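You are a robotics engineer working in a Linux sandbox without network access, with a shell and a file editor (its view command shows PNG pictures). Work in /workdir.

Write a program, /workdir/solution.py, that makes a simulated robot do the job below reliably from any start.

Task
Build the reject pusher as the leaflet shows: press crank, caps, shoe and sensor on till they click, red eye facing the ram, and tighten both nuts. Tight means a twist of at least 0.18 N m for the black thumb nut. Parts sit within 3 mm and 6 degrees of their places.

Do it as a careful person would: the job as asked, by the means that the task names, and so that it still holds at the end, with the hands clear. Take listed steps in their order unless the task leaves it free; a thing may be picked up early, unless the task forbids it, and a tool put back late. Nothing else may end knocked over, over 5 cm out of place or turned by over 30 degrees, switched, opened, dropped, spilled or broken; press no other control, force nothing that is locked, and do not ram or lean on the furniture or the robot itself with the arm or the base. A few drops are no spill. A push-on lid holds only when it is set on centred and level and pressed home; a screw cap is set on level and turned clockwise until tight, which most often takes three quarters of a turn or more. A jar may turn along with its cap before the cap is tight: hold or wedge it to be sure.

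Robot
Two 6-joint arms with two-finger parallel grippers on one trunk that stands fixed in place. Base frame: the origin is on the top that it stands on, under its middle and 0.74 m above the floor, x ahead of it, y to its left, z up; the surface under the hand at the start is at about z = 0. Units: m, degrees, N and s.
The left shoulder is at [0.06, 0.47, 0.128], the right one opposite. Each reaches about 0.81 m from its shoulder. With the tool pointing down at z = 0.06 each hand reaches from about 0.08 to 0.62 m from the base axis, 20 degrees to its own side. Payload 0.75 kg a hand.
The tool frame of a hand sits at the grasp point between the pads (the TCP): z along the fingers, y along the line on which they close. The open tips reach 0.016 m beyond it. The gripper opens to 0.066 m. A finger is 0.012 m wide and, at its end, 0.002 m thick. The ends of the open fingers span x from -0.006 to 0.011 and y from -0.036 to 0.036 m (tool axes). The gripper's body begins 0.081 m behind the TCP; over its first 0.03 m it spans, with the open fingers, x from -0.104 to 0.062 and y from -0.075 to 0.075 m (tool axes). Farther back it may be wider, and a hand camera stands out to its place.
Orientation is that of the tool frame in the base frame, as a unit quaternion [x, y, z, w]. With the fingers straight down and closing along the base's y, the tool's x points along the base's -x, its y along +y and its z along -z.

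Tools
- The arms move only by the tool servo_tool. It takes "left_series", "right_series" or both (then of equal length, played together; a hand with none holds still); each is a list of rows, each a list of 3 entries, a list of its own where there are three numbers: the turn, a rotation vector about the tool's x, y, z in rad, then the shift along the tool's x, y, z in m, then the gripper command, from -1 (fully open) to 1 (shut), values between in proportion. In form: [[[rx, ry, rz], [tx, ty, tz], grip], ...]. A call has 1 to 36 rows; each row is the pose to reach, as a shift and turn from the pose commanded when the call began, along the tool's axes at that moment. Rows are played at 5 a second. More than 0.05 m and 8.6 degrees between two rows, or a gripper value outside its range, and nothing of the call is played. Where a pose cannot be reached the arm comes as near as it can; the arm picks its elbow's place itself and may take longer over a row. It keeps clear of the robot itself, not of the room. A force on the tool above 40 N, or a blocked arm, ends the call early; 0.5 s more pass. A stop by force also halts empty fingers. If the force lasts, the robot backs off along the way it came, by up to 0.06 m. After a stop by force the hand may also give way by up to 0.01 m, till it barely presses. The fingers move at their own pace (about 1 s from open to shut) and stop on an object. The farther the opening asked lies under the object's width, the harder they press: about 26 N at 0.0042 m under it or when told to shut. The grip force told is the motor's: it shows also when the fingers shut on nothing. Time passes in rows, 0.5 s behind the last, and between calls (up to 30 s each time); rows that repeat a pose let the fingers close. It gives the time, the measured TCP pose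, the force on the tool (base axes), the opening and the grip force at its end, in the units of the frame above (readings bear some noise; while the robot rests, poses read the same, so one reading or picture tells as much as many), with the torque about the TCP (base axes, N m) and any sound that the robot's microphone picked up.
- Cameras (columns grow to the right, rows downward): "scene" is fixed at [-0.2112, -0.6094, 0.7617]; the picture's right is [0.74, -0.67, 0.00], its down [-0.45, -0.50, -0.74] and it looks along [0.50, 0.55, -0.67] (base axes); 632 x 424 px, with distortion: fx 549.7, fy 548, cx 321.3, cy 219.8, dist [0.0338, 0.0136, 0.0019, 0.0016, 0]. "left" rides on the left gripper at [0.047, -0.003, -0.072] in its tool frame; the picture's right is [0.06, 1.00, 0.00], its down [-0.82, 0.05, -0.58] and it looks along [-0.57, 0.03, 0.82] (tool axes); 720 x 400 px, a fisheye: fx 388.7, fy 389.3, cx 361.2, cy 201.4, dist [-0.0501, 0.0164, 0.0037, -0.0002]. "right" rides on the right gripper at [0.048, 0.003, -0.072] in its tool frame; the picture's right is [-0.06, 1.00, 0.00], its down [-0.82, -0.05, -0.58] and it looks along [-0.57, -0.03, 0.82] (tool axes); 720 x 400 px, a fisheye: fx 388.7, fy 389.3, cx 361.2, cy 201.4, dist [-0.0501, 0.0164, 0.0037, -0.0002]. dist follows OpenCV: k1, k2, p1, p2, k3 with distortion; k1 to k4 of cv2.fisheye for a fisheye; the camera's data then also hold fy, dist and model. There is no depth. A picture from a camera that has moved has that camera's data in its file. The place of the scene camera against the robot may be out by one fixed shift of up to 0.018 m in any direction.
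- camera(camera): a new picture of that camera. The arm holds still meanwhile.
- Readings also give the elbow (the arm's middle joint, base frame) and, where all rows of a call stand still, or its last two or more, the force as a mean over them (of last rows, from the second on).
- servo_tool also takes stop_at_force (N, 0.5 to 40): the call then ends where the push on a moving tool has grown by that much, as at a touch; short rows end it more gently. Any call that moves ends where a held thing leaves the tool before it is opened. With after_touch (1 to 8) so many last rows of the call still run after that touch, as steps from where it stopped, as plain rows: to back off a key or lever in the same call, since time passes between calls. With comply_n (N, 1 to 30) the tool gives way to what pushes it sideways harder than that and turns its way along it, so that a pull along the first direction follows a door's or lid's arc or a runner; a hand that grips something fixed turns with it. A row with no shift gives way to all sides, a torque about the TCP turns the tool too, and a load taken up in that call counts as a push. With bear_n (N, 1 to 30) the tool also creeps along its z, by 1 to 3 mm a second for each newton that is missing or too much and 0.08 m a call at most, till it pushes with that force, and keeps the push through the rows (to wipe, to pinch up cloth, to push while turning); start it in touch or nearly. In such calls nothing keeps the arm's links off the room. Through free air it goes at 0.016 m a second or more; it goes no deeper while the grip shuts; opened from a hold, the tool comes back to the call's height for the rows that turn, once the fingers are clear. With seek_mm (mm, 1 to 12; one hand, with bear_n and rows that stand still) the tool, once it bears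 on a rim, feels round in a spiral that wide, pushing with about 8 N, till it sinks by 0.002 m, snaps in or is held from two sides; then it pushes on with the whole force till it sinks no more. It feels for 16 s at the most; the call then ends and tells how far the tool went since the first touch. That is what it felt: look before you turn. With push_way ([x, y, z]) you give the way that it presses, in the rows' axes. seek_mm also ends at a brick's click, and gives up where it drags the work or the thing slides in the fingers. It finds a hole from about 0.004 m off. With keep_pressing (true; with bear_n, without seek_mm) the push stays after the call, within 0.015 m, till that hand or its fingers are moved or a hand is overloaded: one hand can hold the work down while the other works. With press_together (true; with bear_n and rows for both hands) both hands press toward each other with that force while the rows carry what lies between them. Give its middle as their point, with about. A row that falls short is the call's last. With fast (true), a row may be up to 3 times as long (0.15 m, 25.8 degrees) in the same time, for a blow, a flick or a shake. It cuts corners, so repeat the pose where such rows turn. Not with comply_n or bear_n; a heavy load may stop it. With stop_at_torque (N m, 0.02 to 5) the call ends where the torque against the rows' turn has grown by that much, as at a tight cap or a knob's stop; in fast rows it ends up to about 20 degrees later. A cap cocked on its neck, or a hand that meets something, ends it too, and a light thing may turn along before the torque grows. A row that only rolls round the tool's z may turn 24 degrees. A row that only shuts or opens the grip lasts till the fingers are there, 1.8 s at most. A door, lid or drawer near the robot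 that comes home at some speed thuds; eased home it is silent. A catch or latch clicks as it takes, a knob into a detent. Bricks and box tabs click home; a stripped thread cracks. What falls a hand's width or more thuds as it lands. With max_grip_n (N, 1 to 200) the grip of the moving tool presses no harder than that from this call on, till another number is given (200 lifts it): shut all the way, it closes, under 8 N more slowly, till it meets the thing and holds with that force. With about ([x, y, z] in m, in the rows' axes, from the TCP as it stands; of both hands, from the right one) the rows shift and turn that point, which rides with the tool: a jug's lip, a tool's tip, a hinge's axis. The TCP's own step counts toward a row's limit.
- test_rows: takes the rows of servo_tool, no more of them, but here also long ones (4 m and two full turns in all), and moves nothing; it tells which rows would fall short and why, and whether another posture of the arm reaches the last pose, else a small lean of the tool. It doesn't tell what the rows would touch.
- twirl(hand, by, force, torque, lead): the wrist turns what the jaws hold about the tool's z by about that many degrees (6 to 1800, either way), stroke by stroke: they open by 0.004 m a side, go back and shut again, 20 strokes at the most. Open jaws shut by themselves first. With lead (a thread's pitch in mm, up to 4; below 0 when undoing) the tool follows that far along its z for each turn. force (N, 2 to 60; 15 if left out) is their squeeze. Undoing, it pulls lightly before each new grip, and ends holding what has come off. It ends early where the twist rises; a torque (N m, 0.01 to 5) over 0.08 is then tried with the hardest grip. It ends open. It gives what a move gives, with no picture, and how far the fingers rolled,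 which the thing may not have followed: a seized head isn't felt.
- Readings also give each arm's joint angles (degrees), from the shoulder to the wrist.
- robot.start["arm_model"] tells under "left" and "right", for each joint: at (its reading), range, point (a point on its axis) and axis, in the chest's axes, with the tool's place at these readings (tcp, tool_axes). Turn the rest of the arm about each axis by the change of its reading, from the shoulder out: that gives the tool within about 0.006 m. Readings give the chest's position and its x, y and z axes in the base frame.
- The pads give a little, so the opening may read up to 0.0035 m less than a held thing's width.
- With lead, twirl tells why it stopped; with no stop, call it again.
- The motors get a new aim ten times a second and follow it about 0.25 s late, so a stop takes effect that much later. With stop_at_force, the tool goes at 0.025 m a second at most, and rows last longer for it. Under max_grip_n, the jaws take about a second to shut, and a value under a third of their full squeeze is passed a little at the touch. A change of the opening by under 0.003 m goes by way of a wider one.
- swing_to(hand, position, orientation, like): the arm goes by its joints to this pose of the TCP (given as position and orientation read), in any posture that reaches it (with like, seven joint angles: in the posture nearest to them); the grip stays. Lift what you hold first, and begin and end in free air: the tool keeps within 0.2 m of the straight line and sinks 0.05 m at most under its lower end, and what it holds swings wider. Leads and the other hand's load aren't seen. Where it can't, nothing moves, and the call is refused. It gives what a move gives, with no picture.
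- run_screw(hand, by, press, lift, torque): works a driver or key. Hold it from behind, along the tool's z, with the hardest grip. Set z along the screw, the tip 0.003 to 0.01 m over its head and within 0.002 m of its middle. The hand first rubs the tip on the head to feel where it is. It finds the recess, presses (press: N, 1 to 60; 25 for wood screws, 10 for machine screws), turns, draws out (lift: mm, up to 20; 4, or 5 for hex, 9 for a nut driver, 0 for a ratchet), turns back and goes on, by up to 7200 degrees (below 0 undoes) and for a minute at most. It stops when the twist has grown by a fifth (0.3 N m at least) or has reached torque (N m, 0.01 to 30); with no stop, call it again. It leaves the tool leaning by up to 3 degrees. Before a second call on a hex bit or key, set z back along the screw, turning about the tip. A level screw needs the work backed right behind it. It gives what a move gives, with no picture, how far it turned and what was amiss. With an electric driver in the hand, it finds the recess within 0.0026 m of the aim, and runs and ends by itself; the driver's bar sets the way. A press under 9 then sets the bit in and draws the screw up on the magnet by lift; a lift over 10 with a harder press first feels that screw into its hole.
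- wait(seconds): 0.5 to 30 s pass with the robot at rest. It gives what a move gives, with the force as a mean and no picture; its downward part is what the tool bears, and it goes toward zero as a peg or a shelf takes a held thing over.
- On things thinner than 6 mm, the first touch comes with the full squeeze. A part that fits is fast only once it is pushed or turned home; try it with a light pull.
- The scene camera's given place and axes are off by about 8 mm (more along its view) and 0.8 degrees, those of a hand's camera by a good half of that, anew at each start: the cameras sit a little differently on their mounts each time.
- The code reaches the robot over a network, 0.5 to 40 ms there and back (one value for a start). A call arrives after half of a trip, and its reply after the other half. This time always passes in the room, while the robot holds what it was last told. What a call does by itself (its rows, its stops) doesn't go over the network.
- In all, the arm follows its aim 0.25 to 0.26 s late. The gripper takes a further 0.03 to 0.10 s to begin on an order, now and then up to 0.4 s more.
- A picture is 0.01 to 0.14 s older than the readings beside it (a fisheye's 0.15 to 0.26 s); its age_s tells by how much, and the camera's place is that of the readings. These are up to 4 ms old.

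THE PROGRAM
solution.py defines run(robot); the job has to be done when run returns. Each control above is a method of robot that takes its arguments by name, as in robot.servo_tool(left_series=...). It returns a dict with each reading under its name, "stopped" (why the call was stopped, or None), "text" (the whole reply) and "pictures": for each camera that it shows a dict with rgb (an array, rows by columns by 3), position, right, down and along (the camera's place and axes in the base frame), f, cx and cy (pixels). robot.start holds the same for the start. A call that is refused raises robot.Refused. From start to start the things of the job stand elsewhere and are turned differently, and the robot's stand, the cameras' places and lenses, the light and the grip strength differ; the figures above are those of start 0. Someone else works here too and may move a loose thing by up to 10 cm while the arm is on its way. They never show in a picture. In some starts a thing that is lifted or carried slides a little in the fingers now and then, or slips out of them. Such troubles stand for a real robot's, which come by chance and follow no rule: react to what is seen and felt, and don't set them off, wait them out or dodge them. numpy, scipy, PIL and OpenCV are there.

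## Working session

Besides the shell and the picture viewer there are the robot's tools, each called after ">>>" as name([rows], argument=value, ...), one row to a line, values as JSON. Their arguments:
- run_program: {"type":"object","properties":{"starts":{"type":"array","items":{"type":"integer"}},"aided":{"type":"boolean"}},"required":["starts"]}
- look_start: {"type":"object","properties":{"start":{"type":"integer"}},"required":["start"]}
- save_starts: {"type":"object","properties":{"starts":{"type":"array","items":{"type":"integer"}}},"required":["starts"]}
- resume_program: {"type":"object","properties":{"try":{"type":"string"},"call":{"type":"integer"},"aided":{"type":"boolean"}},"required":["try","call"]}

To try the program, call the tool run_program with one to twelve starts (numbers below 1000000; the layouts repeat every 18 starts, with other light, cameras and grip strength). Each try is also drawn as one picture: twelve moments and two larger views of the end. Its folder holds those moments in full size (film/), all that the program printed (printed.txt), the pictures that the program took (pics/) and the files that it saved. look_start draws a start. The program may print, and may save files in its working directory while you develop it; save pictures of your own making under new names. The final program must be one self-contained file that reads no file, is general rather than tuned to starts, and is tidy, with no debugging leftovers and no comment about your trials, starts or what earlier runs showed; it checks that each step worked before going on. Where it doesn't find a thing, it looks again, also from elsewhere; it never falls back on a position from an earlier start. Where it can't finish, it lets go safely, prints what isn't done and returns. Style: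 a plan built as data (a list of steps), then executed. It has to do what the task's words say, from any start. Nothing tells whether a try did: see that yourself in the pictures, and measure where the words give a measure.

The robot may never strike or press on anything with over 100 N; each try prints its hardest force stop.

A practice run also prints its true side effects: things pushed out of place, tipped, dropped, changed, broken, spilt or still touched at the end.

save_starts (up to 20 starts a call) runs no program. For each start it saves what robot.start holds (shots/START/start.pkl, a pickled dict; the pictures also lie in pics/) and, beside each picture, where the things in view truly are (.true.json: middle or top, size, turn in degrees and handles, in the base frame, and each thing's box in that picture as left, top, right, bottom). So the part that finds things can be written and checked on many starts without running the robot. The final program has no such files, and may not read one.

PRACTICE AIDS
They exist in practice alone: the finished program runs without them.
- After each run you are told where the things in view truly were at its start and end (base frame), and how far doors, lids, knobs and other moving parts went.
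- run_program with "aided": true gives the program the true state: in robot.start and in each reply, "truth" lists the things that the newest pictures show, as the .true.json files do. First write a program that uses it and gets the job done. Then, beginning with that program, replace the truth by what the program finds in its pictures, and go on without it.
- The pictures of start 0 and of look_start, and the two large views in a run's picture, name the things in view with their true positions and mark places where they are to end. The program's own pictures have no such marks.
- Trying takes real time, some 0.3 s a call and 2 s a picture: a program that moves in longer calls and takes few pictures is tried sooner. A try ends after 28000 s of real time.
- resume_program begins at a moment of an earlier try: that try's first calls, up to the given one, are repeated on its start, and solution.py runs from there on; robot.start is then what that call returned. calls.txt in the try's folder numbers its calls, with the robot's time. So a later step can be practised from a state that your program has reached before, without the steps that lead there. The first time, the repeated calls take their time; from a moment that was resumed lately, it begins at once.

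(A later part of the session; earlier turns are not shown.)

```bash
cd /workdir && md5sum solution.py final_047.py && wc -l src/*.py && cat runs/047_start138/printed.txt && ls runs/047_start138/pics | wc -l && cat runs/047_start174/printed.txt
```

```text
14c35051a41c31f27a753604e4a67585  solution.py
14c35051a41c31f27a753604e4a67585  final_047.py
   95 src/10_head.py
  134 src/20_shapes.py
   93 src/30_models.py
  102 src/35_parts.py
  268 src/40_view.py
  174 src/45_find.py
  279 src/50_arm.py
  241 src/60_plan.py
  201 src/70_bench.py
  247 src/80_work.py
  113 src/90_plan.py
 1947 total
bridge: it is not where it was seen
bridge: it is not where it was seen
bridge: it is not where it was seen
bridge: it is not where it was seen
bridge: it is not where it was seen
bridge: it is not where it was seen
Not done: bridge, first nut, second nut, link, crank cap, ram cap, shoe
494
bridge: the fingers did not get round it
second nut: the base is not where it was seen
link: stopped in row 21 (left hand): the held thing left the tool; the commanded pose is now the measured one
link: it is not where it was seen
link: it is not where it was seen
link: it was not found
link: it was not found
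link: it is not where it was seen
Not done: link, crank cap, ram cap, shoe
```

```bash
cd /workdir && cat src/45_find.py src/70_bench.py
```

```text
# ---------------------------------------------------------------- finding things on the table

TABLE = np.array([[-0.07, -0.56], [0.62, 0.58]])
PROPPED = [unit(Z + 0.2 * side) for side in (X, Y, -X, -Y)]  # what points up in a part that lies half on a board


def sightings(shape, views, count, slop=3 * MM, area=TABLE, floor=4 * MM):
    """The upright poses at which the views together show the shape's upper outline best."""
    prism = shape.prisms[0]
    cell = max(2.5 * MM, slop / 3)
    grid = np.dstack(np.meshgrid(*[np.arange(*span, cell) for span in area.T], indexing='ij'))
    grid = np.dstack([grid, np.full(grid.shape[:2], floor + min(prism.high - 2, 18) * MM)]).astype(np.float32)
    ways = circle(0, 0, 1, 12).astype(np.float32)
    met, seen = np.zeros((*grid.shape[:2], len(ways)), np.float32), np.full(grid.shape[:2], 0.5, np.float32)
    spread = cv2.getStructuringElement(cv2.MORPH_ELLIPSE, (2 * round(slop / cell) + 1,) * 2)
    for view in views:
        pixels = view.project(grid)
        shown = view.shows(pixels) * ramp(norm(grid - view.place[:3, 3], axis=2), 0.7, 0.45).astype(np.float32)
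        slope = np.dstack(np.gradient(likeness(view.colours(pixels), prism.paint)))
        slope /= norm(slope, axis=2, keepdims=True) + 0.1
        met += cv2.dilate(np.maximum(-slope @ ways.T - 0.15, 0) * shown[..., None], spread)
        seen += shown
    met = cv2.GaussianBlur(met / seen[..., None], (0, 0), slop / cell / 2)
    met = np.tanh((met - 0.5 * met.mean(2, keepdims=True)) / 0.2)
    rim = np.flatnonzero((shape.owners == 0) & (np.abs(shape.ways[:, 2]) < 0.5) & ~shape.rims)
    rim = rim[::len(rim) // 48 + 1]
    pad = int(shape.radius / cell) + 2
    rows, columns = seen.shape
    met = np.pad(met.transpose(2, 0, 1), ((0, 0), (pad, pad), (pad, pad)))
    best, yaws, found = np.full(seen.shape, -np.inf), np.zeros(seen.shape), []
    for yaw in np.linspace(0, 2 * np.pi, int(np.clip(shape.radius / MM * 1.2, 16, 90)), endpoint=False):
        cells = np.rint(carry(turn(Z * yaw), shape.points[rim])[:, :2] / cell).astype(int) + pad
        facings = (carry(turn(Z * yaw), shape.first[rim])[:, :2] @ ways.T).argmax(1)
        score = sum(met[way, row:row + rows, column:column + columns] for (row, column), way in zip(cells, facings))
        best, yaws = np.maximum(best, score), np.where(score > best, yaw, yaws)
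    for _ in range(count):
        peak = np.unravel_index(best.argmax(), best.shape)
        found.append(shift([*grid[peak][:2], floor]) @ turn(Z * yaws[peak]))
        best[norm(grid - grid[peak], axis=2) < shape.radius + 4 * MM] = -np.inf
    return found


def on_table(at):
    return shift(at[:3, 3] * [1, 1, 0]) @ turn(Z * heading(at[:3, 0]))


def share_shown(shape, at, view):
    return view.shows(view.project(carry(at, shape.points[::10]))).mean()


def best_views(shape, at, views):
    """The three views that show the most of a large thing from the nearest."""
    return sorted(views, key=lambda view: norm(view.place[:3, 3] - at[:3, 3]) - share_shown(shape, at, view))[:3]


def sight_base(shape, at, view):
    """The base in a view whose own place may be out by some centimetres."""
    guesses = [shift(Z * height * MM) @ turned(at, Z * angle * DEG)
               for angle, height in product(range(-10, 11, 5), (-12, 0, 12))]
    return hunt(shape, guesses, view, 60, leeway(5, 20))


def find_base(shape, views):
    best = Fit(None, 0.35)
    for spot, angle in product(sightings(BASE, views, 3, 15 * MM), (0, np.pi)):
        at = turned(spot, Z * angle)
        for view in best_views(BASE, at, views):
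            found = sight_base(shape, at, view)
            if found.share > 0.5 and found.score > best.score:
                best = found
    if best.at is None:
        raise Lost('the base was not found')
    return on_table(best.at)


def find_boards(views):
    """The poses of the two boards, which lie flat on the table."""
    found, flat = [], leeway([0.02, 0.02, 8], [8, 8, 0.5])
    for spot in sightings(BOARD, views, 3, floor=0):
        guesses = [spot @ twist([0, 0, 2 * yaw * DEG, 4 * x * MM, 4 * y * MM, 0])
                   for yaw, x, y in product((-1, 0, 1), repeat=3)]
        near = best_views(BOARD, spot, views)
        found.append(max(fit(BOARD, at, near, flat, 6) for at in guesses))
    return [board.at for board in sorted(found)[-2:] if board.score > 0.15]


def crossings(first, second, pixels, other_pixels):
    """Where the rays of matched pixels of two views meet, for those that do."""
    a, b = first.rays(pixels) @ first.place[:3, :3].T, second.rays(other_pixels) @ second.place[:3, :3].T
    apart, across = second.place[:3, 3] - first.place[:3, 3], np.cross(a, b)
    depth = np.sum(np.cross(apart, b) * across, 1) / (np.sum(across ** 2, 1) + 1e-12)
    meet = (np.abs(unit(across) @ apart) < 2 * MM) & (norm(across, axis=1) > 0.12)
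    return (first.place[:3, 3] + a * depth[:, None])[meet]


def find_leaflet(views):
    """The leaning leaflet as a solid, from points of its print that several views share."""
    sift, features, points = cv2.SIFT_create(contrastThreshold=0.015, sigma=1.2), [], [np.zeros((0, 3))]
    for view in views:
        if view.place[0, 2] > 0:
            keys, looks = sift.detectAndCompute(view.rgb, (~view.blocked).astype(np.uint8))
            if len(keys) > 10:
                features.append((view, np.array([key.pt for key in keys]), looks))
    for (first, pixels, looks), (second, other_pixels, other_looks) in combinations(features, 2):
        pairs = np.array([(a.queryIdx, a.trainIdx) for a, b in cv2.BFMatcher().knnMatch(looks, other_looks, k=2)
                          if a.distance < 0.75 * b.distance], int).reshape(-1, 2)
        points.append(crossings(first, second, pixels[pairs[:, 0]], other_pixels[pairs[:, 1]]))
    points = np.vstack(points)
    points = points[(points[:, 2] > 0.02) & (points[:, 0] > 0.3) & (norm(points, axis=1) < 0.8)]
    high = points[:, 2] > 0.07
    if high.sum() < 20:
        raise Lost('the leaflet was not found')
    faces = []
    for yaw in np.arange(-45, 46) * DEG:
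        ahead, aside, height = carry(turn(-Z * yaw), points).T
        foot = ahead - height * np.tan(27 * DEG)
        middle = np.median(foot[high])
        faces.append((aside[np.abs(foot - middle) < 4 * MM], middle, yaw))
    aside, ahead, yaw = max(faces, key=lambda face: len(face[0]))
    right, left = np.sort(aside)[[1, -2]]
    unseen = max(0.4 - (left - right), 0)
    return leaflet(436 + unseen / MM), turn(Z * yaw) @ shift([ahead, (left + right) / 2, 0])


def triangulate(shape, guess, views, span, others):
    """Shifts a guessed pose to where its outline sits best in all views. Gives how well, and the pose."""
    middle = carry(guess, shape.middle)
    scores, poses = zip(*[slide(shape, guess, view, span, others) for view in views])
    moves = np.array([carry(at, shape.middle) - middle for at in poses])
    rays = unit(middle + moves - [view.place[:3, 3] for view in views])
    across = np.eye(3) - rays[:, :, None] * rays[:, None]
    move = np.linalg.solve(np.einsum('v,vij->ij', scores, across) + 0.002 * np.eye(3),
                           np.einsum('v,vij,vj->i', scores, across, moves))
    misses = norm(np.einsum('vij,vj->vi', across, moves - move), axis=1)
    return np.mean(scores / (1 + (misses / (6 * MM)) ** 2)), shift(move) @ guess


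def level(at, about):
    """The pose with its most upright axis set truly upright."""
    axis = at[:3, np.abs(at[2, :3]).argmax()]
    return turned(at, swing(axis * np.sign(axis[2]), Z), about)


def identify(shape, foot, views, span, others=(), yaw=0.0, rests=None):
    """How the shape lies near a point, as the three nearest views of that point show it."""
    views = [view for view in views if view.shows(view.project(foot + ring(circle(0, 0, 0.004, 4), 0.006))).all()]
    views = sorted(views, key=lambda view: -norm(view.place[:3, 3] - foot))[-3:]
    others = [(other, at) for other, at in others if other.gap(carry(inverse(at), [foot])) < shape.radius + 0.07]
    if not views:
        return Fit(shift(foot))

    def rated(result):
        upright = ramp(result.at[2, 2], 0.8, 0.95)
        sunk = ramp(carry(result.at, shape.points)[:, 2].min(), -6 * MM, -14 * MM)
        core = carry(result.at, 0.6 * shape.points[::20] + 0.4 * shape.middle)
        inside = ramp(sum(np.mean(other.gap(carry(inverse(at), core)) < 0) for other, at in others), 0.05, 0.4)
        result.score *= ((0.7 + 0.6 * marked(shape, result.at, views)) * (0.9 + 0.1 * upright)
                         * (1 - 0.5 * max(sunk, inside)))
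        return result

    def fitted(at):
        return fit(shape, at, views, leeway(8, 8), 8, others)

    found = []
    for up in rests or [*shape.rests, *PROPPED]:
        tries = [triangulate(shape, shape.laid(up, yaw + angle, foot), views, span, others)
                 for angle in np.arange(0, 360, 15 if shape.radius < 0.045 else 10) * DEG]
        found += sorted(rated(Fit(at, score)) for score, at in tries)[-3:]
    best = max(rated(fitted(guess.at)) for guess in found)
    if not rests and len(shape.prisms[0].outline) > 12:  # a round body says little about its turn
        best = rated(max(fitted(best.at @ turn(Z * angle * DEG)) for angle in ALL_ROUND))
    flat = level(best.at, carry(best.at, shape.middle))
    flat = rated(fit(shape, flat, views, leeway([0.02, 0.02, 8], 8, flat), 6, others))
    return flat if flat.score > best.score - 0.02 else best
# ---------------------------------------------------------------- knowing the bench

# Where the left hand looks round from (x, y), and its headings there; the right one mirrors it.
LOOKOUTS = {(0.34, 0.39): (-60, 15), (0.28, 0.20): (100, 60, 15, -30, -85, -140, -175, -210), (0.18, 0.15): (-195, -50)}


@dataclass(eq=False)
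class Loose:
    """Where a loose thing was last seen."""
    shape: Shape
    at: np.ndarray


class Bench:
    """The arms, and what they have seen of the things on the table."""

    def __init__(self, robot):
        self.arms = [Arm(robot, 'left'), Arm(robot, 'right')]
        self.stand = [(MAST, pose())] + [(ARM_FOOT, shift(arm.shoulder * [1, 1, 0])) for arm in self.arms]
        self.leaflet, self.boards, self.base = [], [], None
        self.loose, self.mistaken = [], []
        self.mounted = ()     # the names of the parts that sit in their places
        self.threaded = None  # the nut that is on its stud but not yet tight
        self.free_run = 0.0   # how far that nut may still be spun without care
        self.stale = True     # whether the table has to be looked over
        self.surveys = 0
        self.retries = 0      # of the step in hand

    def assembly(self, but=None):
        if self.base is None:
            return []
        parts = [part for part in (*map(PARTS.get, self.mounted), self.threaded) if part not in (None, but)]
        return [(BASE, self.base), (MOTOR, self.base)] + [(part.shape, self.base @ part.seat) for part in parts]

    def things(self, but=None):
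        return self.assembly(but) + [(item.shape, item.at) for item in self.loose if item is not but]

    def room(self, but=None, graze=0.0):
        boards = [(BOARD, board.at) for board in self.boards]
        return Room(self.stand + self.leaflet + boards + self.things(but), graze)

    def nearest_arm(self, point):
        return min(self.arms, key=lambda arm: norm(point - arm.shoulder))

    def park(self, arm):
        if norm(arm.tool[:3, 3] - arm.home[:3, 3]) > 0.06:
            arm.follow(way_through(arm, self.room(), arm.home))

    def go(self, arm, goal):
        """Takes a hand to a pose, with the other one out of its way."""
        self.park(self.arms[arm is self.arms[0]])
        arm.follow(way_through(arm, self.room(), goal))

    def shoot(self, arm, tool):
        """A picture from a pose, with its arm and that arm's joint readings."""
        self.go(arm, tool)
        view = arm.look()
        view.block(arm.carried)
        return arm, arm.joints, view

    def look_round(self):
        """Pictures of the whole table, from other places than the time before."""
        height, aside = ((0.25, 0), (0.22, -20), (0.27, 15))[self.surveys % 3]
        self.surveys += 1
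        return [self.shoot(arm, shift([x, y * arm.sign, height]) @ turn(Z * (yaw + aside) * arm.sign * DEG) @ DOWN)
                for arm in self.arms for (x, y), yaws in LOOKOUTS.items() for yaw in yaws]

    def look_at(self, arm, point, distance, count):
        return [self.shoot(arm, tool) for tool in viewpoints(arm, self.room(), point, distance, count, self.retries)]

    def calibrate(self, shots):
        """Finds the joint offsets and the base's pose with which all pictures of the base agree."""
        sights = []
        for arm, joints, view in shots:
            if share_shown(BASE, self.base, view) > 0.45 and (found := sight_base(BASE, self.base, view)).score > 0.42:
                spread = np.linalg.inv(found.firmness / 9 + leeway(9, 50)) + np.linalg.inv(leeway(0.15, 0.5))
                weights = np.linalg.cholesky(np.linalg.inv(spread)).T
                sights.append((arm, joints, arm.mount @ inverse(view.place) @ found.at, weights))
        if any(sum(sight[0] is arm for sight in sights) < 2 for arm in self.arms):
            raise Setback('the base was seen too seldom')

        def unpack(values):
            return dict(zip(self.arms, values[3:].reshape(2, 6))), self.base @ twist([0, 0, *values[:3], 0])

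        def misses(values):
            offsets, base = unpack(values)
            return np.concatenate([values[3:] / (3 * DEG)] + [
                weights @ untwist(inverse(base) @ arm.forward(joints + offsets[arm]) @ seen)
                for arm, joints, seen, weights in sights])

        start = np.r_[0, 0, 0, self.arms[0].offsets, self.arms[1].offsets]
        offsets, self.base = unpack(least_squares(misses, start, loss='soft_l1', x_scale=0.03, ftol=1e-5).x)
        for arm, joints, view in shots:
            arm.offsets = offsets[arm]
            view.place = arm.forward(joints + arm.offsets) @ arm.mount

    def search(self, shape, views, count):
        """The likeliest poses of so many things of a shape: on the table, or else on the base."""
        over_base = self.base[:2, 3] + [[-0.16], [0.16]]
        found, chosen = [], []
        for area, floor in ((TABLE, 0.004), (over_base, 0.02), (over_base, 0.05)):
            places = sightings(shape, views, 16 if area is TABLE else 4, area=area, floor=floor)
            for rests, spot in (*product(([Z], shape.rests), places[:count + 3]), *product([[Z]], places[count + 3:])):
                result = identify(shape, spot[:3, 3], views, 12, self.things(), heading(spot[:3, 0]), rests)
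                middle = carry(result.at, shape.middle)
                result.score *= 0.6 ** sum(item.shape is shape and norm(carry(item.at, shape.middle) - middle) < 0.02
                                           for item in self.mistaken)
                found.append((result.score, middle, result.at))
                chosen = []
                for score, middle, at in sorted(found, key=lambda item: -item[0]):
                    if score > 0.25 and all(norm(middle - other) > 1.3 * shape.radius for _, other, _ in chosen):
                        chosen.append((score, middle, at))
                weakest = chosen[count - 1][0] if len(chosen) >= count else 0
                if weakest > 0.62:
                    break
            if weakest > 0.5:
                break
        return [at for _, _, at in chosen[:count]]

    def take_stock(self, views):
        """Finds the boards and the parts that still lie loose."""
        for view in views:
            view.block(self.stand + self.leaflet + self.assembly()[2:])
        self.loose = []
        self.boards = [Loose(BOARD, at) for at in find_boards(views)]
        wanted = Counter(part.shape for part in PARTS.values())
        wanted -= Counter(shape for shape, _ in self.assembly() + self.arms[0].carried + self.arms[1].carried)
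        for shape, count in wanted.items():
            self.loose += [Loose(shape, at) for at in self.search(shape, views, count)]

    def survey(self, calibrate=False):
        shots = self.look_round()
        self.base = find_base(built(self.mounted), [view for *_, view in shots])
        if calibrate:
            self.calibrate(shots)
        self.leaflet = [find_leaflet([view for *_, view in shots])]
        for arm in self.arms[::-1]:
            shots += self.look_at(arm, carry(self.base, 0.035 * Z), 0.2, 4)
        if calibrate:
            self.calibrate(shots)
        self.take_stock([view for *_, view in shots])
        self.stale = False

    def inspect(self, item):
        """Looks at a loose part from near by, to learn just how it and its neighbours lie."""
        shape = item.shape
        middle = carry(item.at, shape.middle)
        foot = np.r_[middle[:2], max(carry(item.at, shape.points)[:, 2].min(), 0)]
        arm = self.nearest_arm(middle)
        views = [view for *_, view in self.look_at(arm, middle, 0.135 + 0.6 * shape.radius, 3)]
        near = [(other, at) for other, at in self.things(item) if norm(at[:3, 3] - middle) < other.radius + 0.12]
        found = identify(shape, foot, views, 30, near, heading(item.at[:3, 0]))
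        if found.score < 0.4:
            self.mistaken.append(item)
            raise Lost('it is not where it was seen')
        item.at = found.at
        for other in self.loose + self.boards:
            if other is not item and norm(other.at[:3, 3] - middle) < other.shape.radius + 0.08:
                found = fit(other.shape, other.at, views, leeway(1, 3), 16, [(shape, item.at)])
                if found.score > 0.5 and found.count > 50:
                    other.at = found.at

    def sight_load(self, arm):
        """Takes a picture, and mends the pose of what the hand holds."""
        view = arm.look()
        for shape, at in arm.carried:
            slid = leeway([0.5, 2.5, 0.5], [1.2, 0.5, 1.2], arm.load[1])
            tipped = [arm.tool @ turned(arm.load[1], Y * angle * DEG, PAD) for angle in (-8, -4, 4, 8)]
            found = refit(shape, at, view, leeway(0.25, 0.5), 24, if_moved=slid, guesses=tipped)
            if found.score < 0.2:
                raise Setback('it cannot be made out in the hand')
            if shape is CRANK:  # it may also have spun, which only its pin shows
                found = max(fit(shape, found.at @ turn(Z * angle * DEG), [view], leeway([0.02, 0.02, 5], 0.02), 4)
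                            for angle in range(-12, 13, 4))
            arm.load = shape, inverse(arm.tool) @ found.at
        return view

    def mend_base(self, view, in_the_way):
        found = refit(built(self.mounted), self.base, view, leeway(0.3, 3), 45, in_the_way + [(MOTOR, self.base)])
        if found.score < 0.36:
            raise Lost('the base is not where it was seen')
        self.base = found.at

    def sight(self, arm):
        """Takes a picture, and mends the poses of the load and the base."""
        view = self.sight_load(arm)
        self.mend_base(view, arm.carried)

    def measure(self, arm, part):
        """Looks from two sides at a part on or just over its seat. Gives its fit in the base's frame."""
        point = carry(self.base @ part.seat, part.shape.middle)
        views = [view for *_, view in self.look_at(arm, point, 0.14 + 0.6 * part.shape.radius, 2)]
        for view in views:
            self.mend_base(view, [(part.shape, self.base @ part.seat)])
            view.place = inverse(self.base) @ view.place
        guesses = [shift(Z * height) @ part.seat @ turn(Z * yaw * DEG)
                   for height in np.arange(0, part.entry, 4 * MM) for yaw in {0, 180} - set(part.twins[1:])]
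        return max((fit(part.shape, at, views, leeway(1, 3), 12, [(built(self.mounted), pose())]) for at in guesses),
                   key=lambda found: found.score * (1 if part.twins[1:] else 1 + marked(part.shape, found.at, views)))
```

```bash
cd /workdir && cat src/80_work.py src/90_plan.py
```

```text
# ---------------------------------------------------------------- handling parts

PECKS = [0 * Z] + [carry(turn(Z * angle * DEG), radius * MM * X)
                   for radius, angles in ((0, (0,)), (1.2, (0, 180, 90, 270)), (2.2, (45, 225, 135, 315)))
                   for angle in angles]
FREE_RUN = 5.4 * 360 * DEG  # a nut spins freely for somewhat more than this
TIGHT = 0.24                # N m beyond friction; more than is asked, as the readings are rough
TWIST_RATE = 0.018 / DEG    # N m per radian by which the twist of a seated nut may grow


def pick_up(bench, item, move):
    arm, grip, shape, at = move.arm, move.grip, item.shape, item.at
    bench.go(arm, at @ drawn_back(shape, grip, 0.025))
    for span in (36, 14):
        found = refit(shape, at, arm.look(), leeway([0.05, 0.05, 1], [3, 3, 0.15], at), span, bench.things(item))
        if found.score < 0.25 or norm(found.at[:3, 3] - item.at[:3, 3]) > 0.015:
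            raise Setback('it has moved')
        at = found.at
        if abs(arm.gap - move.opening) > 1.5 * MM:
            arm.set_fingers(move.opening)
        arm.settle(at @ drawn_back(shape, grip, 6 * MM), 1.2 * MM)
    if not arm.settle(at @ grip.at, 0.7 * MM):
        raise Setback('the fingers did not get round it')
    held = inverse(arm.tool) @ at
    arm.set_fingers(0)
    if not -4.5 * MM < arm.gap - grip.width < 2.5 * MM:
        raise Setback('the fingers missed it')
    pinched = held @ grip.at @ shift(PAD)
    arm.load = shape, shift(-Y * pinched[1, 3]) @ turned(held, swing(pinched[:3, 1], Y), pinched[:3, 3])
    bench.loose.remove(item)
    arm.glide(shift(0.024 * Z) @ arm.tool)
    bench.sight_load(arm)


def let_go(bench, arm, by=8 * MM):
    """Opens the fingers by that much, or more where there is room, draws them back, and opens them fully."""
    (shape, held), room = arm.load, bench.room()
    while by < 15 * MM and room.fits(arm.tool, min(arm.gap + by + 4 * MM, OPEN), 3 * MM):
        by += 4 * MM
    points = carry(held, shape.points)
    arm.set_fingers(arm.gap + by)
    arm.load = None
    arm.glide(arm.tool @ shift(Z * (points[:, 2].min(where=np.abs(points[:, 0]) < 0.022, initial=0) - 0.05)))
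    arm.set_fingers(OPEN)


def set_down(bench, move):
    arm, (shape, held) = move.arm, move.arm.load
    tool = move.target @ inverse(held)
    bench.go(arm, shift(0.022 * Z) @ tool)
    arm.settle(shift(6 * MM * Z) @ tool, 2 * MM)
    arm.lower(shift(-4 * MM * Z) @ tool)
    bench.loose.append(Loose(shape, move.rest))
    let_go(bench, arm, 0.02)


def choose_move(bench, part, item, shunned):
    """The move that takes a loose part to its seat, or else to a spot where it is easier to take."""
    def leads_on(grip):
        return way_to_seat([(0, Move(taker, grip, OPEN))], room, part, bench.base, taker)

    taker = bench.nearest_arm((bench.base @ part.seat)[:3, 3])
    for graze in (0, 2 * MM):
        room = bench.room(item, graze)
        takes = ways_to_take(bench.arms, room, part, item.at, shunned)
        move = way_to_seat(takes, room, part, bench.base, taker)
        for up in part.stands:
            move = move or way_to_spot(takes, room, part, up, taker, item.at[:3, 3], leads_on)
        if move:
            return move
        for arm in bench.arms:  # the robot judges a pose by the straight way to it, which is freest from home
            bench.park(arm)
    raise Lost('no hand can get at it')


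def fetch(bench, part, tried):
    """Gets the part into a hand that can mount it, by way of a better spot where need be.

    Grips tried before are shunned, and those used now are added to them.
    """
    goal, shunned = (bench.base @ part.seat)[:3, 3], tuple(tried)
    items = [item for item in bench.loose if item.shape is part.shape]
    if not items:
        raise Lost('it was not found')
    item = min(items, key=lambda item: norm(item.at[:3, 3] - goal))
    for _ in range(6):
        bench.inspect(item)
        move = choose_move(bench, part, item, shunned)
        tried.append(move.grip)
        pick_up(bench, item, move)
        if move.seat is not None:
            return move
        set_down(bench, move)
        item = bench.loose[-1]
    raise Setback('it could not be set upright within reach')


def over(bench, move, offset):
    """The tool's pose that holds the part at an offset from its seat."""
    return bench.base @ shift(offset) @ move.seat @ inverse(move.arm.load[1])


def line_up(bench, part, move, height):
    """Brings the held part to a height over its seat, till a new picture changes nothing."""
    arm = move.arm
    for _ in range(4):
        goal, holes = over(bench, move, height * Z), carry(arm.load[1], np.array(part.holes) * MM)
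        arm.settle(goal, 0.6 * MM, holes)
        bench.sight(arm)
        if np.abs(carry(over(bench, move, height * Z), holes) - carry(goal, holes))[:, :2].max() < 0.5 * MM:
            break


def put_on(bench, part, move):
    """Lines the held part up over its seat by sight and lowers it, feeling for the way in.

    A nut goes on so short a way that, in doubt, the height of its stud is felt too.
    """
    arm, pecks, stud_top = move.arm, list(PECKS), 0
    if part.turns:
        pecks.insert(1, 4.5 * MM * (move.seat @ move.grip.at)[:3, 1])
    bench.go(arm, over(bench, move, max(CRUISE - part.seat[2, 3], part.entry + 0.02) * Z))
    bench.sight(arm)
    for aside in pecks:
        line_up(bench, part, move, part.entry + 5 * MM)
        arm.settle(over(bench, move, aside + (part.entry + 3 * MM) * Z), 0.5 * MM,
                   carry(arm.load[1], np.array(part.holes) * MM))
        arm.lower(over(bench, move, aside - 2 * MM * Z))
        height, rim = arm.tool[2, 3], over(bench, move, part.entry * Z)[2, 3]
        stud_top = max(stud_top, height, rim)
        if arm.clicked or height < (stud_top - 2 * MM if part.turns else rim - 0.45 * part.entry):
            return
        arm.glide(shift(4 * MM * Z) @ arm.tool, free=False)
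    raise Setback('it would not go on')


def centre_ram(bench):
    """Shifts the ram along its slide by closing the fingers where its pin belongs, unless that is covered."""
    arm = bench.nearest_arm(bench.base[:3, 3])
    for _, move in ways_to_take([arm], bench.room(PARTS['ram']), RAM_PIN, bench.base @ RAM_PIN.seat)[:1]:
        tools = [RAM_PIN.seat @ at for at in (drawn_back(RAM, move.grip, 0.02), move.grip.at)]
        bench.go(arm, bench.base @ tools[0])
        arm.set_fingers(move.opening)
        for within in (1 * MM, 0.4 * MM):
            bench.mend_base(arm.look(), [(RAM, bench.base @ RAM_PIN.seat)] * ('ram' not in bench.mounted))
            arm.settle(bench.base @ tools[1], within)
        arm.set_fingers(0)
        pinched = abs(arm.gap - move.grip.width) < 4 * MM
        arm.set_fingers(move.opening)
        arm.glide(bench.base @ tools[0])
        arm.set_fingers(OPEN)
        if not pinched:
            raise Setback("the fingers missed the ram's pin")
    return arm


def confirm(bench, part, arm):
    """Makes sure by sight that a part sits on its seat."""
    found = bench.measure(arm, part)
    if found.score < 0.33:
        raise Lost('it does not show in its place')
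    miss = untwist(inverse(part.seat) @ found.at)
    if max(norm(miss[3:5]), miss[5]) > 3 * MM or norm(miss[:2 if len(part.twins) > 2 else 3]) > 5 * DEG:
        if part is not bench.threaded:
            bench.loose.append(Loose(part.shape, bench.base @ found.at))
        raise Setback('it does not sit right')


def roll_range(bench, arm, opening):
    """Between which angles the last joint can turn the hand where it is."""
    room, joints = Room(bench.stand + bench.leaflet), arm.joints + arm.offsets
    barred = [angle for angle in np.arange(-165, 166, 5) * DEG
              if not room.fits(arm.forward(np.r_[joints[:5], angle]), opening, 6 * MM)]
    return (max([angle for angle in barred if angle < joints[5]], default=-165 * DEG) + 5 * DEG,
            min([angle for angle in barred if angle >= joints[5]], default=165 * DEG) - 5 * DEG)


def screw_down(bench, part, arm):
    """Turns a nut on its stud stroke by stroke: fast through its free run, then step by step till it is tight."""
    def hold(angle, lift=0.0):
        upright = bench.base @ part.seat @ shift((22.5 * MM + lift) * Z) @ DOWN
        return arm.forward(np.r_[arm.solve(upright)[:5], angle])

    opening, twists = 36 * MM, [0.06] * 3
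    arm.release(opening)
    if not arm.load:
        bench.go(arm, max((hold(angle * DEG, 0.03) for angle in range(-150, 151, 50)),
                          key=lambda tool: bench.room().gap(PALM, tool)))
    arm.load = None
    first, last = roll_range(bench, arm, opening)
    for _ in range(int(12 * 360 * DEG / max(last - first, 90 * DEG))):
        arm.roll(first - arm.command[5])
        bench.mend_base(arm.look(), bench.assembly()[-1:])
        if not arm.settle(hold(first), 0.8 * MM, [0 * Z]):
            raise Setback('the fingers did not get round it')
        arm.set_fingers(0)
        if arm.gap < 20 * MM:
            bench.threaded = None
            raise Lost('it fell off its stud')
        if spin := min(bench.free_run, last - first):
            bench.free_run -= spin
            arm.push(3)
            arm.roll(spin, stop_at_torque=0.25)
        while not bench.free_run and arm.command[5] < last - 10 * DEG and arm.gap > 22 * MM:
            enough = TIGHT + min(np.median(twists), 0.09)
            arm.roll(np.clip((enough - twists[-1]) / TWIST_RATE, 4 * DEG, 13 * DEG))
            twists.append(arm.reading('torque')[2])
            if np.mean(sorted(twists)[-3:]) > enough:
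                arm.release(opening)
                arm.glide(shift(0.03 * Z) @ arm.tool)
                arm.set_fingers(OPEN)
                return
        arm.release(opening)
    raise Setback('it did not get tight')


def free_hands(bench):
    """Draws the hands back to their homes after a setback."""
    for arm in sorted(bench.arms, key=lambda arm: arm.tool[2, 3]):
        if arm.load:
            arm.set_fingers(0)
            if arm.gap < 4 * MM:
                arm.load, bench.stale = None, True
        elif arm.grip == 1:
            arm.release(arm.gap + 0.01)
        if arm.tool[2, 3] < 0.12:
            arm.glide(shift(0.03 * Z) @ arm.tool if arm.load else arm.tool @ shift(-0.03 * Z), free=False)
        if arm.in_doubt:
            arm.reset(arm.forward(arm.nearest(arm.tool)))
        bench.park(arm)
        arm.reset(arm.home)
        if not arm.load:
            arm.set_fingers(OPEN)


def unload(bench):
    """Sets down what the hands still hold."""
    for arm in [arm for arm in bench.arms if arm.load]:
        shape, held = arm.load
        part = next(part for part in PARTS.values() if part.shape is shape)
        takes = [(0, Move(arm, Grip(inverse(held) @ shift(-3 * MM * Z), arm.gap, True, 0), OPEN))]
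        moves = (way_to_spot(takes, bench.room(), part, up, arm, arm.tool[:3, 3]) for up in part.stands)
        if not (move := next(filter(None, moves), None)):
            raise Lost('there is no spot to set it down')
        set_down(bench, move)


# ---------------------------------------------------------------- the steps

def get_ready(bench, _part, _tried):
    for arm in bench.arms:
        arm.find_camera()
        arm.reset(arm.home)
    bench.survey(calibrate=True)


def press_on(bench, part, tried):
    move = fetch(bench, part, tried)
    arm = move.arm
    put_on(bench, part, move)
    if not arm.clicked:
        arm.press()
    if not arm.clicked:
        raise Setback('it did not click')
    let_go(bench, arm)
    confirm(bench, part, arm)
    if not arm.clicked:
        bench.loose.append(Loose(part.shape, bench.base @ part.seat))
        raise Setback('it popped loose')


def lay_on(bench, part, tried):
    move = fetch(bench, part, tried)
    put_on(bench, part, move)
    let_go(bench, move.arm)
    confirm(bench, part, move.arm)


def lay_in_slide(bench, part, tried):
    move = fetch(bench, part, tried)
    put_on(bench, part, move)
    let_go(bench, move.arm)
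    confirm(bench, part, centre_ram(bench))


def lay_on_pins(bench, part, tried):
    centre_ram(bench)
    lay_on(bench, part, tried)


def screw_on(bench, part, tried):
    if part is bench.threaded:
        arm = bench.nearest_arm((bench.base @ part.seat)[:3, 3])
    else:
        move = fetch(bench, part, tried)
        put_on(bench, part, move)
        arm, bench.threaded, bench.free_run = move.arm, part, FREE_RUN
    screw_down(bench, part, arm)
    confirm(bench, part, arm)
    bench.threaded = None


PLAN = [
    (get_ready, 'survey'),
    (press_on, 'sensor'),
    (press_on, 'crank'),
    (lay_in_slide, 'ram'),
    (lay_on, 'bridge'),
    (screw_on, 'first nut'),
    (screw_on, 'second nut'),
    (lay_on_pins, 'link'),
    (press_on, 'crank cap'),
    (press_on, 'ram cap'),
    (press_on, 'shoe'),
]
TRIES = 6


def attempt(robot, bench, action, name):
    """Does a step, again after each setback. Tells whether it got done."""
    part, tried = PARTS.get(name), []
    for count in range(TRIES):
        bench.retries = count
        try:
            if count:
                free_hands(bench)
            if part and bench.stale:
                bench.survey()
            unload(bench)
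            action(bench, part, tried)
        except (Setback, robot.Refused) as setback:
            print(f'{name}: {setback}')
            bench.stale |= isinstance(setback, Lost)
        else:
            bench.mounted += (name,) if part else ()
            return True
    return False


def stand_clear(robot, bench, troubled):
    """Leaves both hands empty and away from the work."""
    for count in range(3):
        try:
            if troubled or count:
                free_hands(bench)
            unload(bench)
            for arm in bench.arms:
                bench.park(arm)
            return
        except (Setback, robot.Refused) as setback:
            print(f'standing clear: {setback}')


def run(robot):
    bench, steps = Bench(robot), list(PLAN)
    while steps and attempt(robot, bench, *steps[0]):
        steps.pop(0)
    stand_clear(robot, bench, troubled=bool(steps))
    if steps:
        print('Not done:', ', '.join(name for _, name in steps))
```

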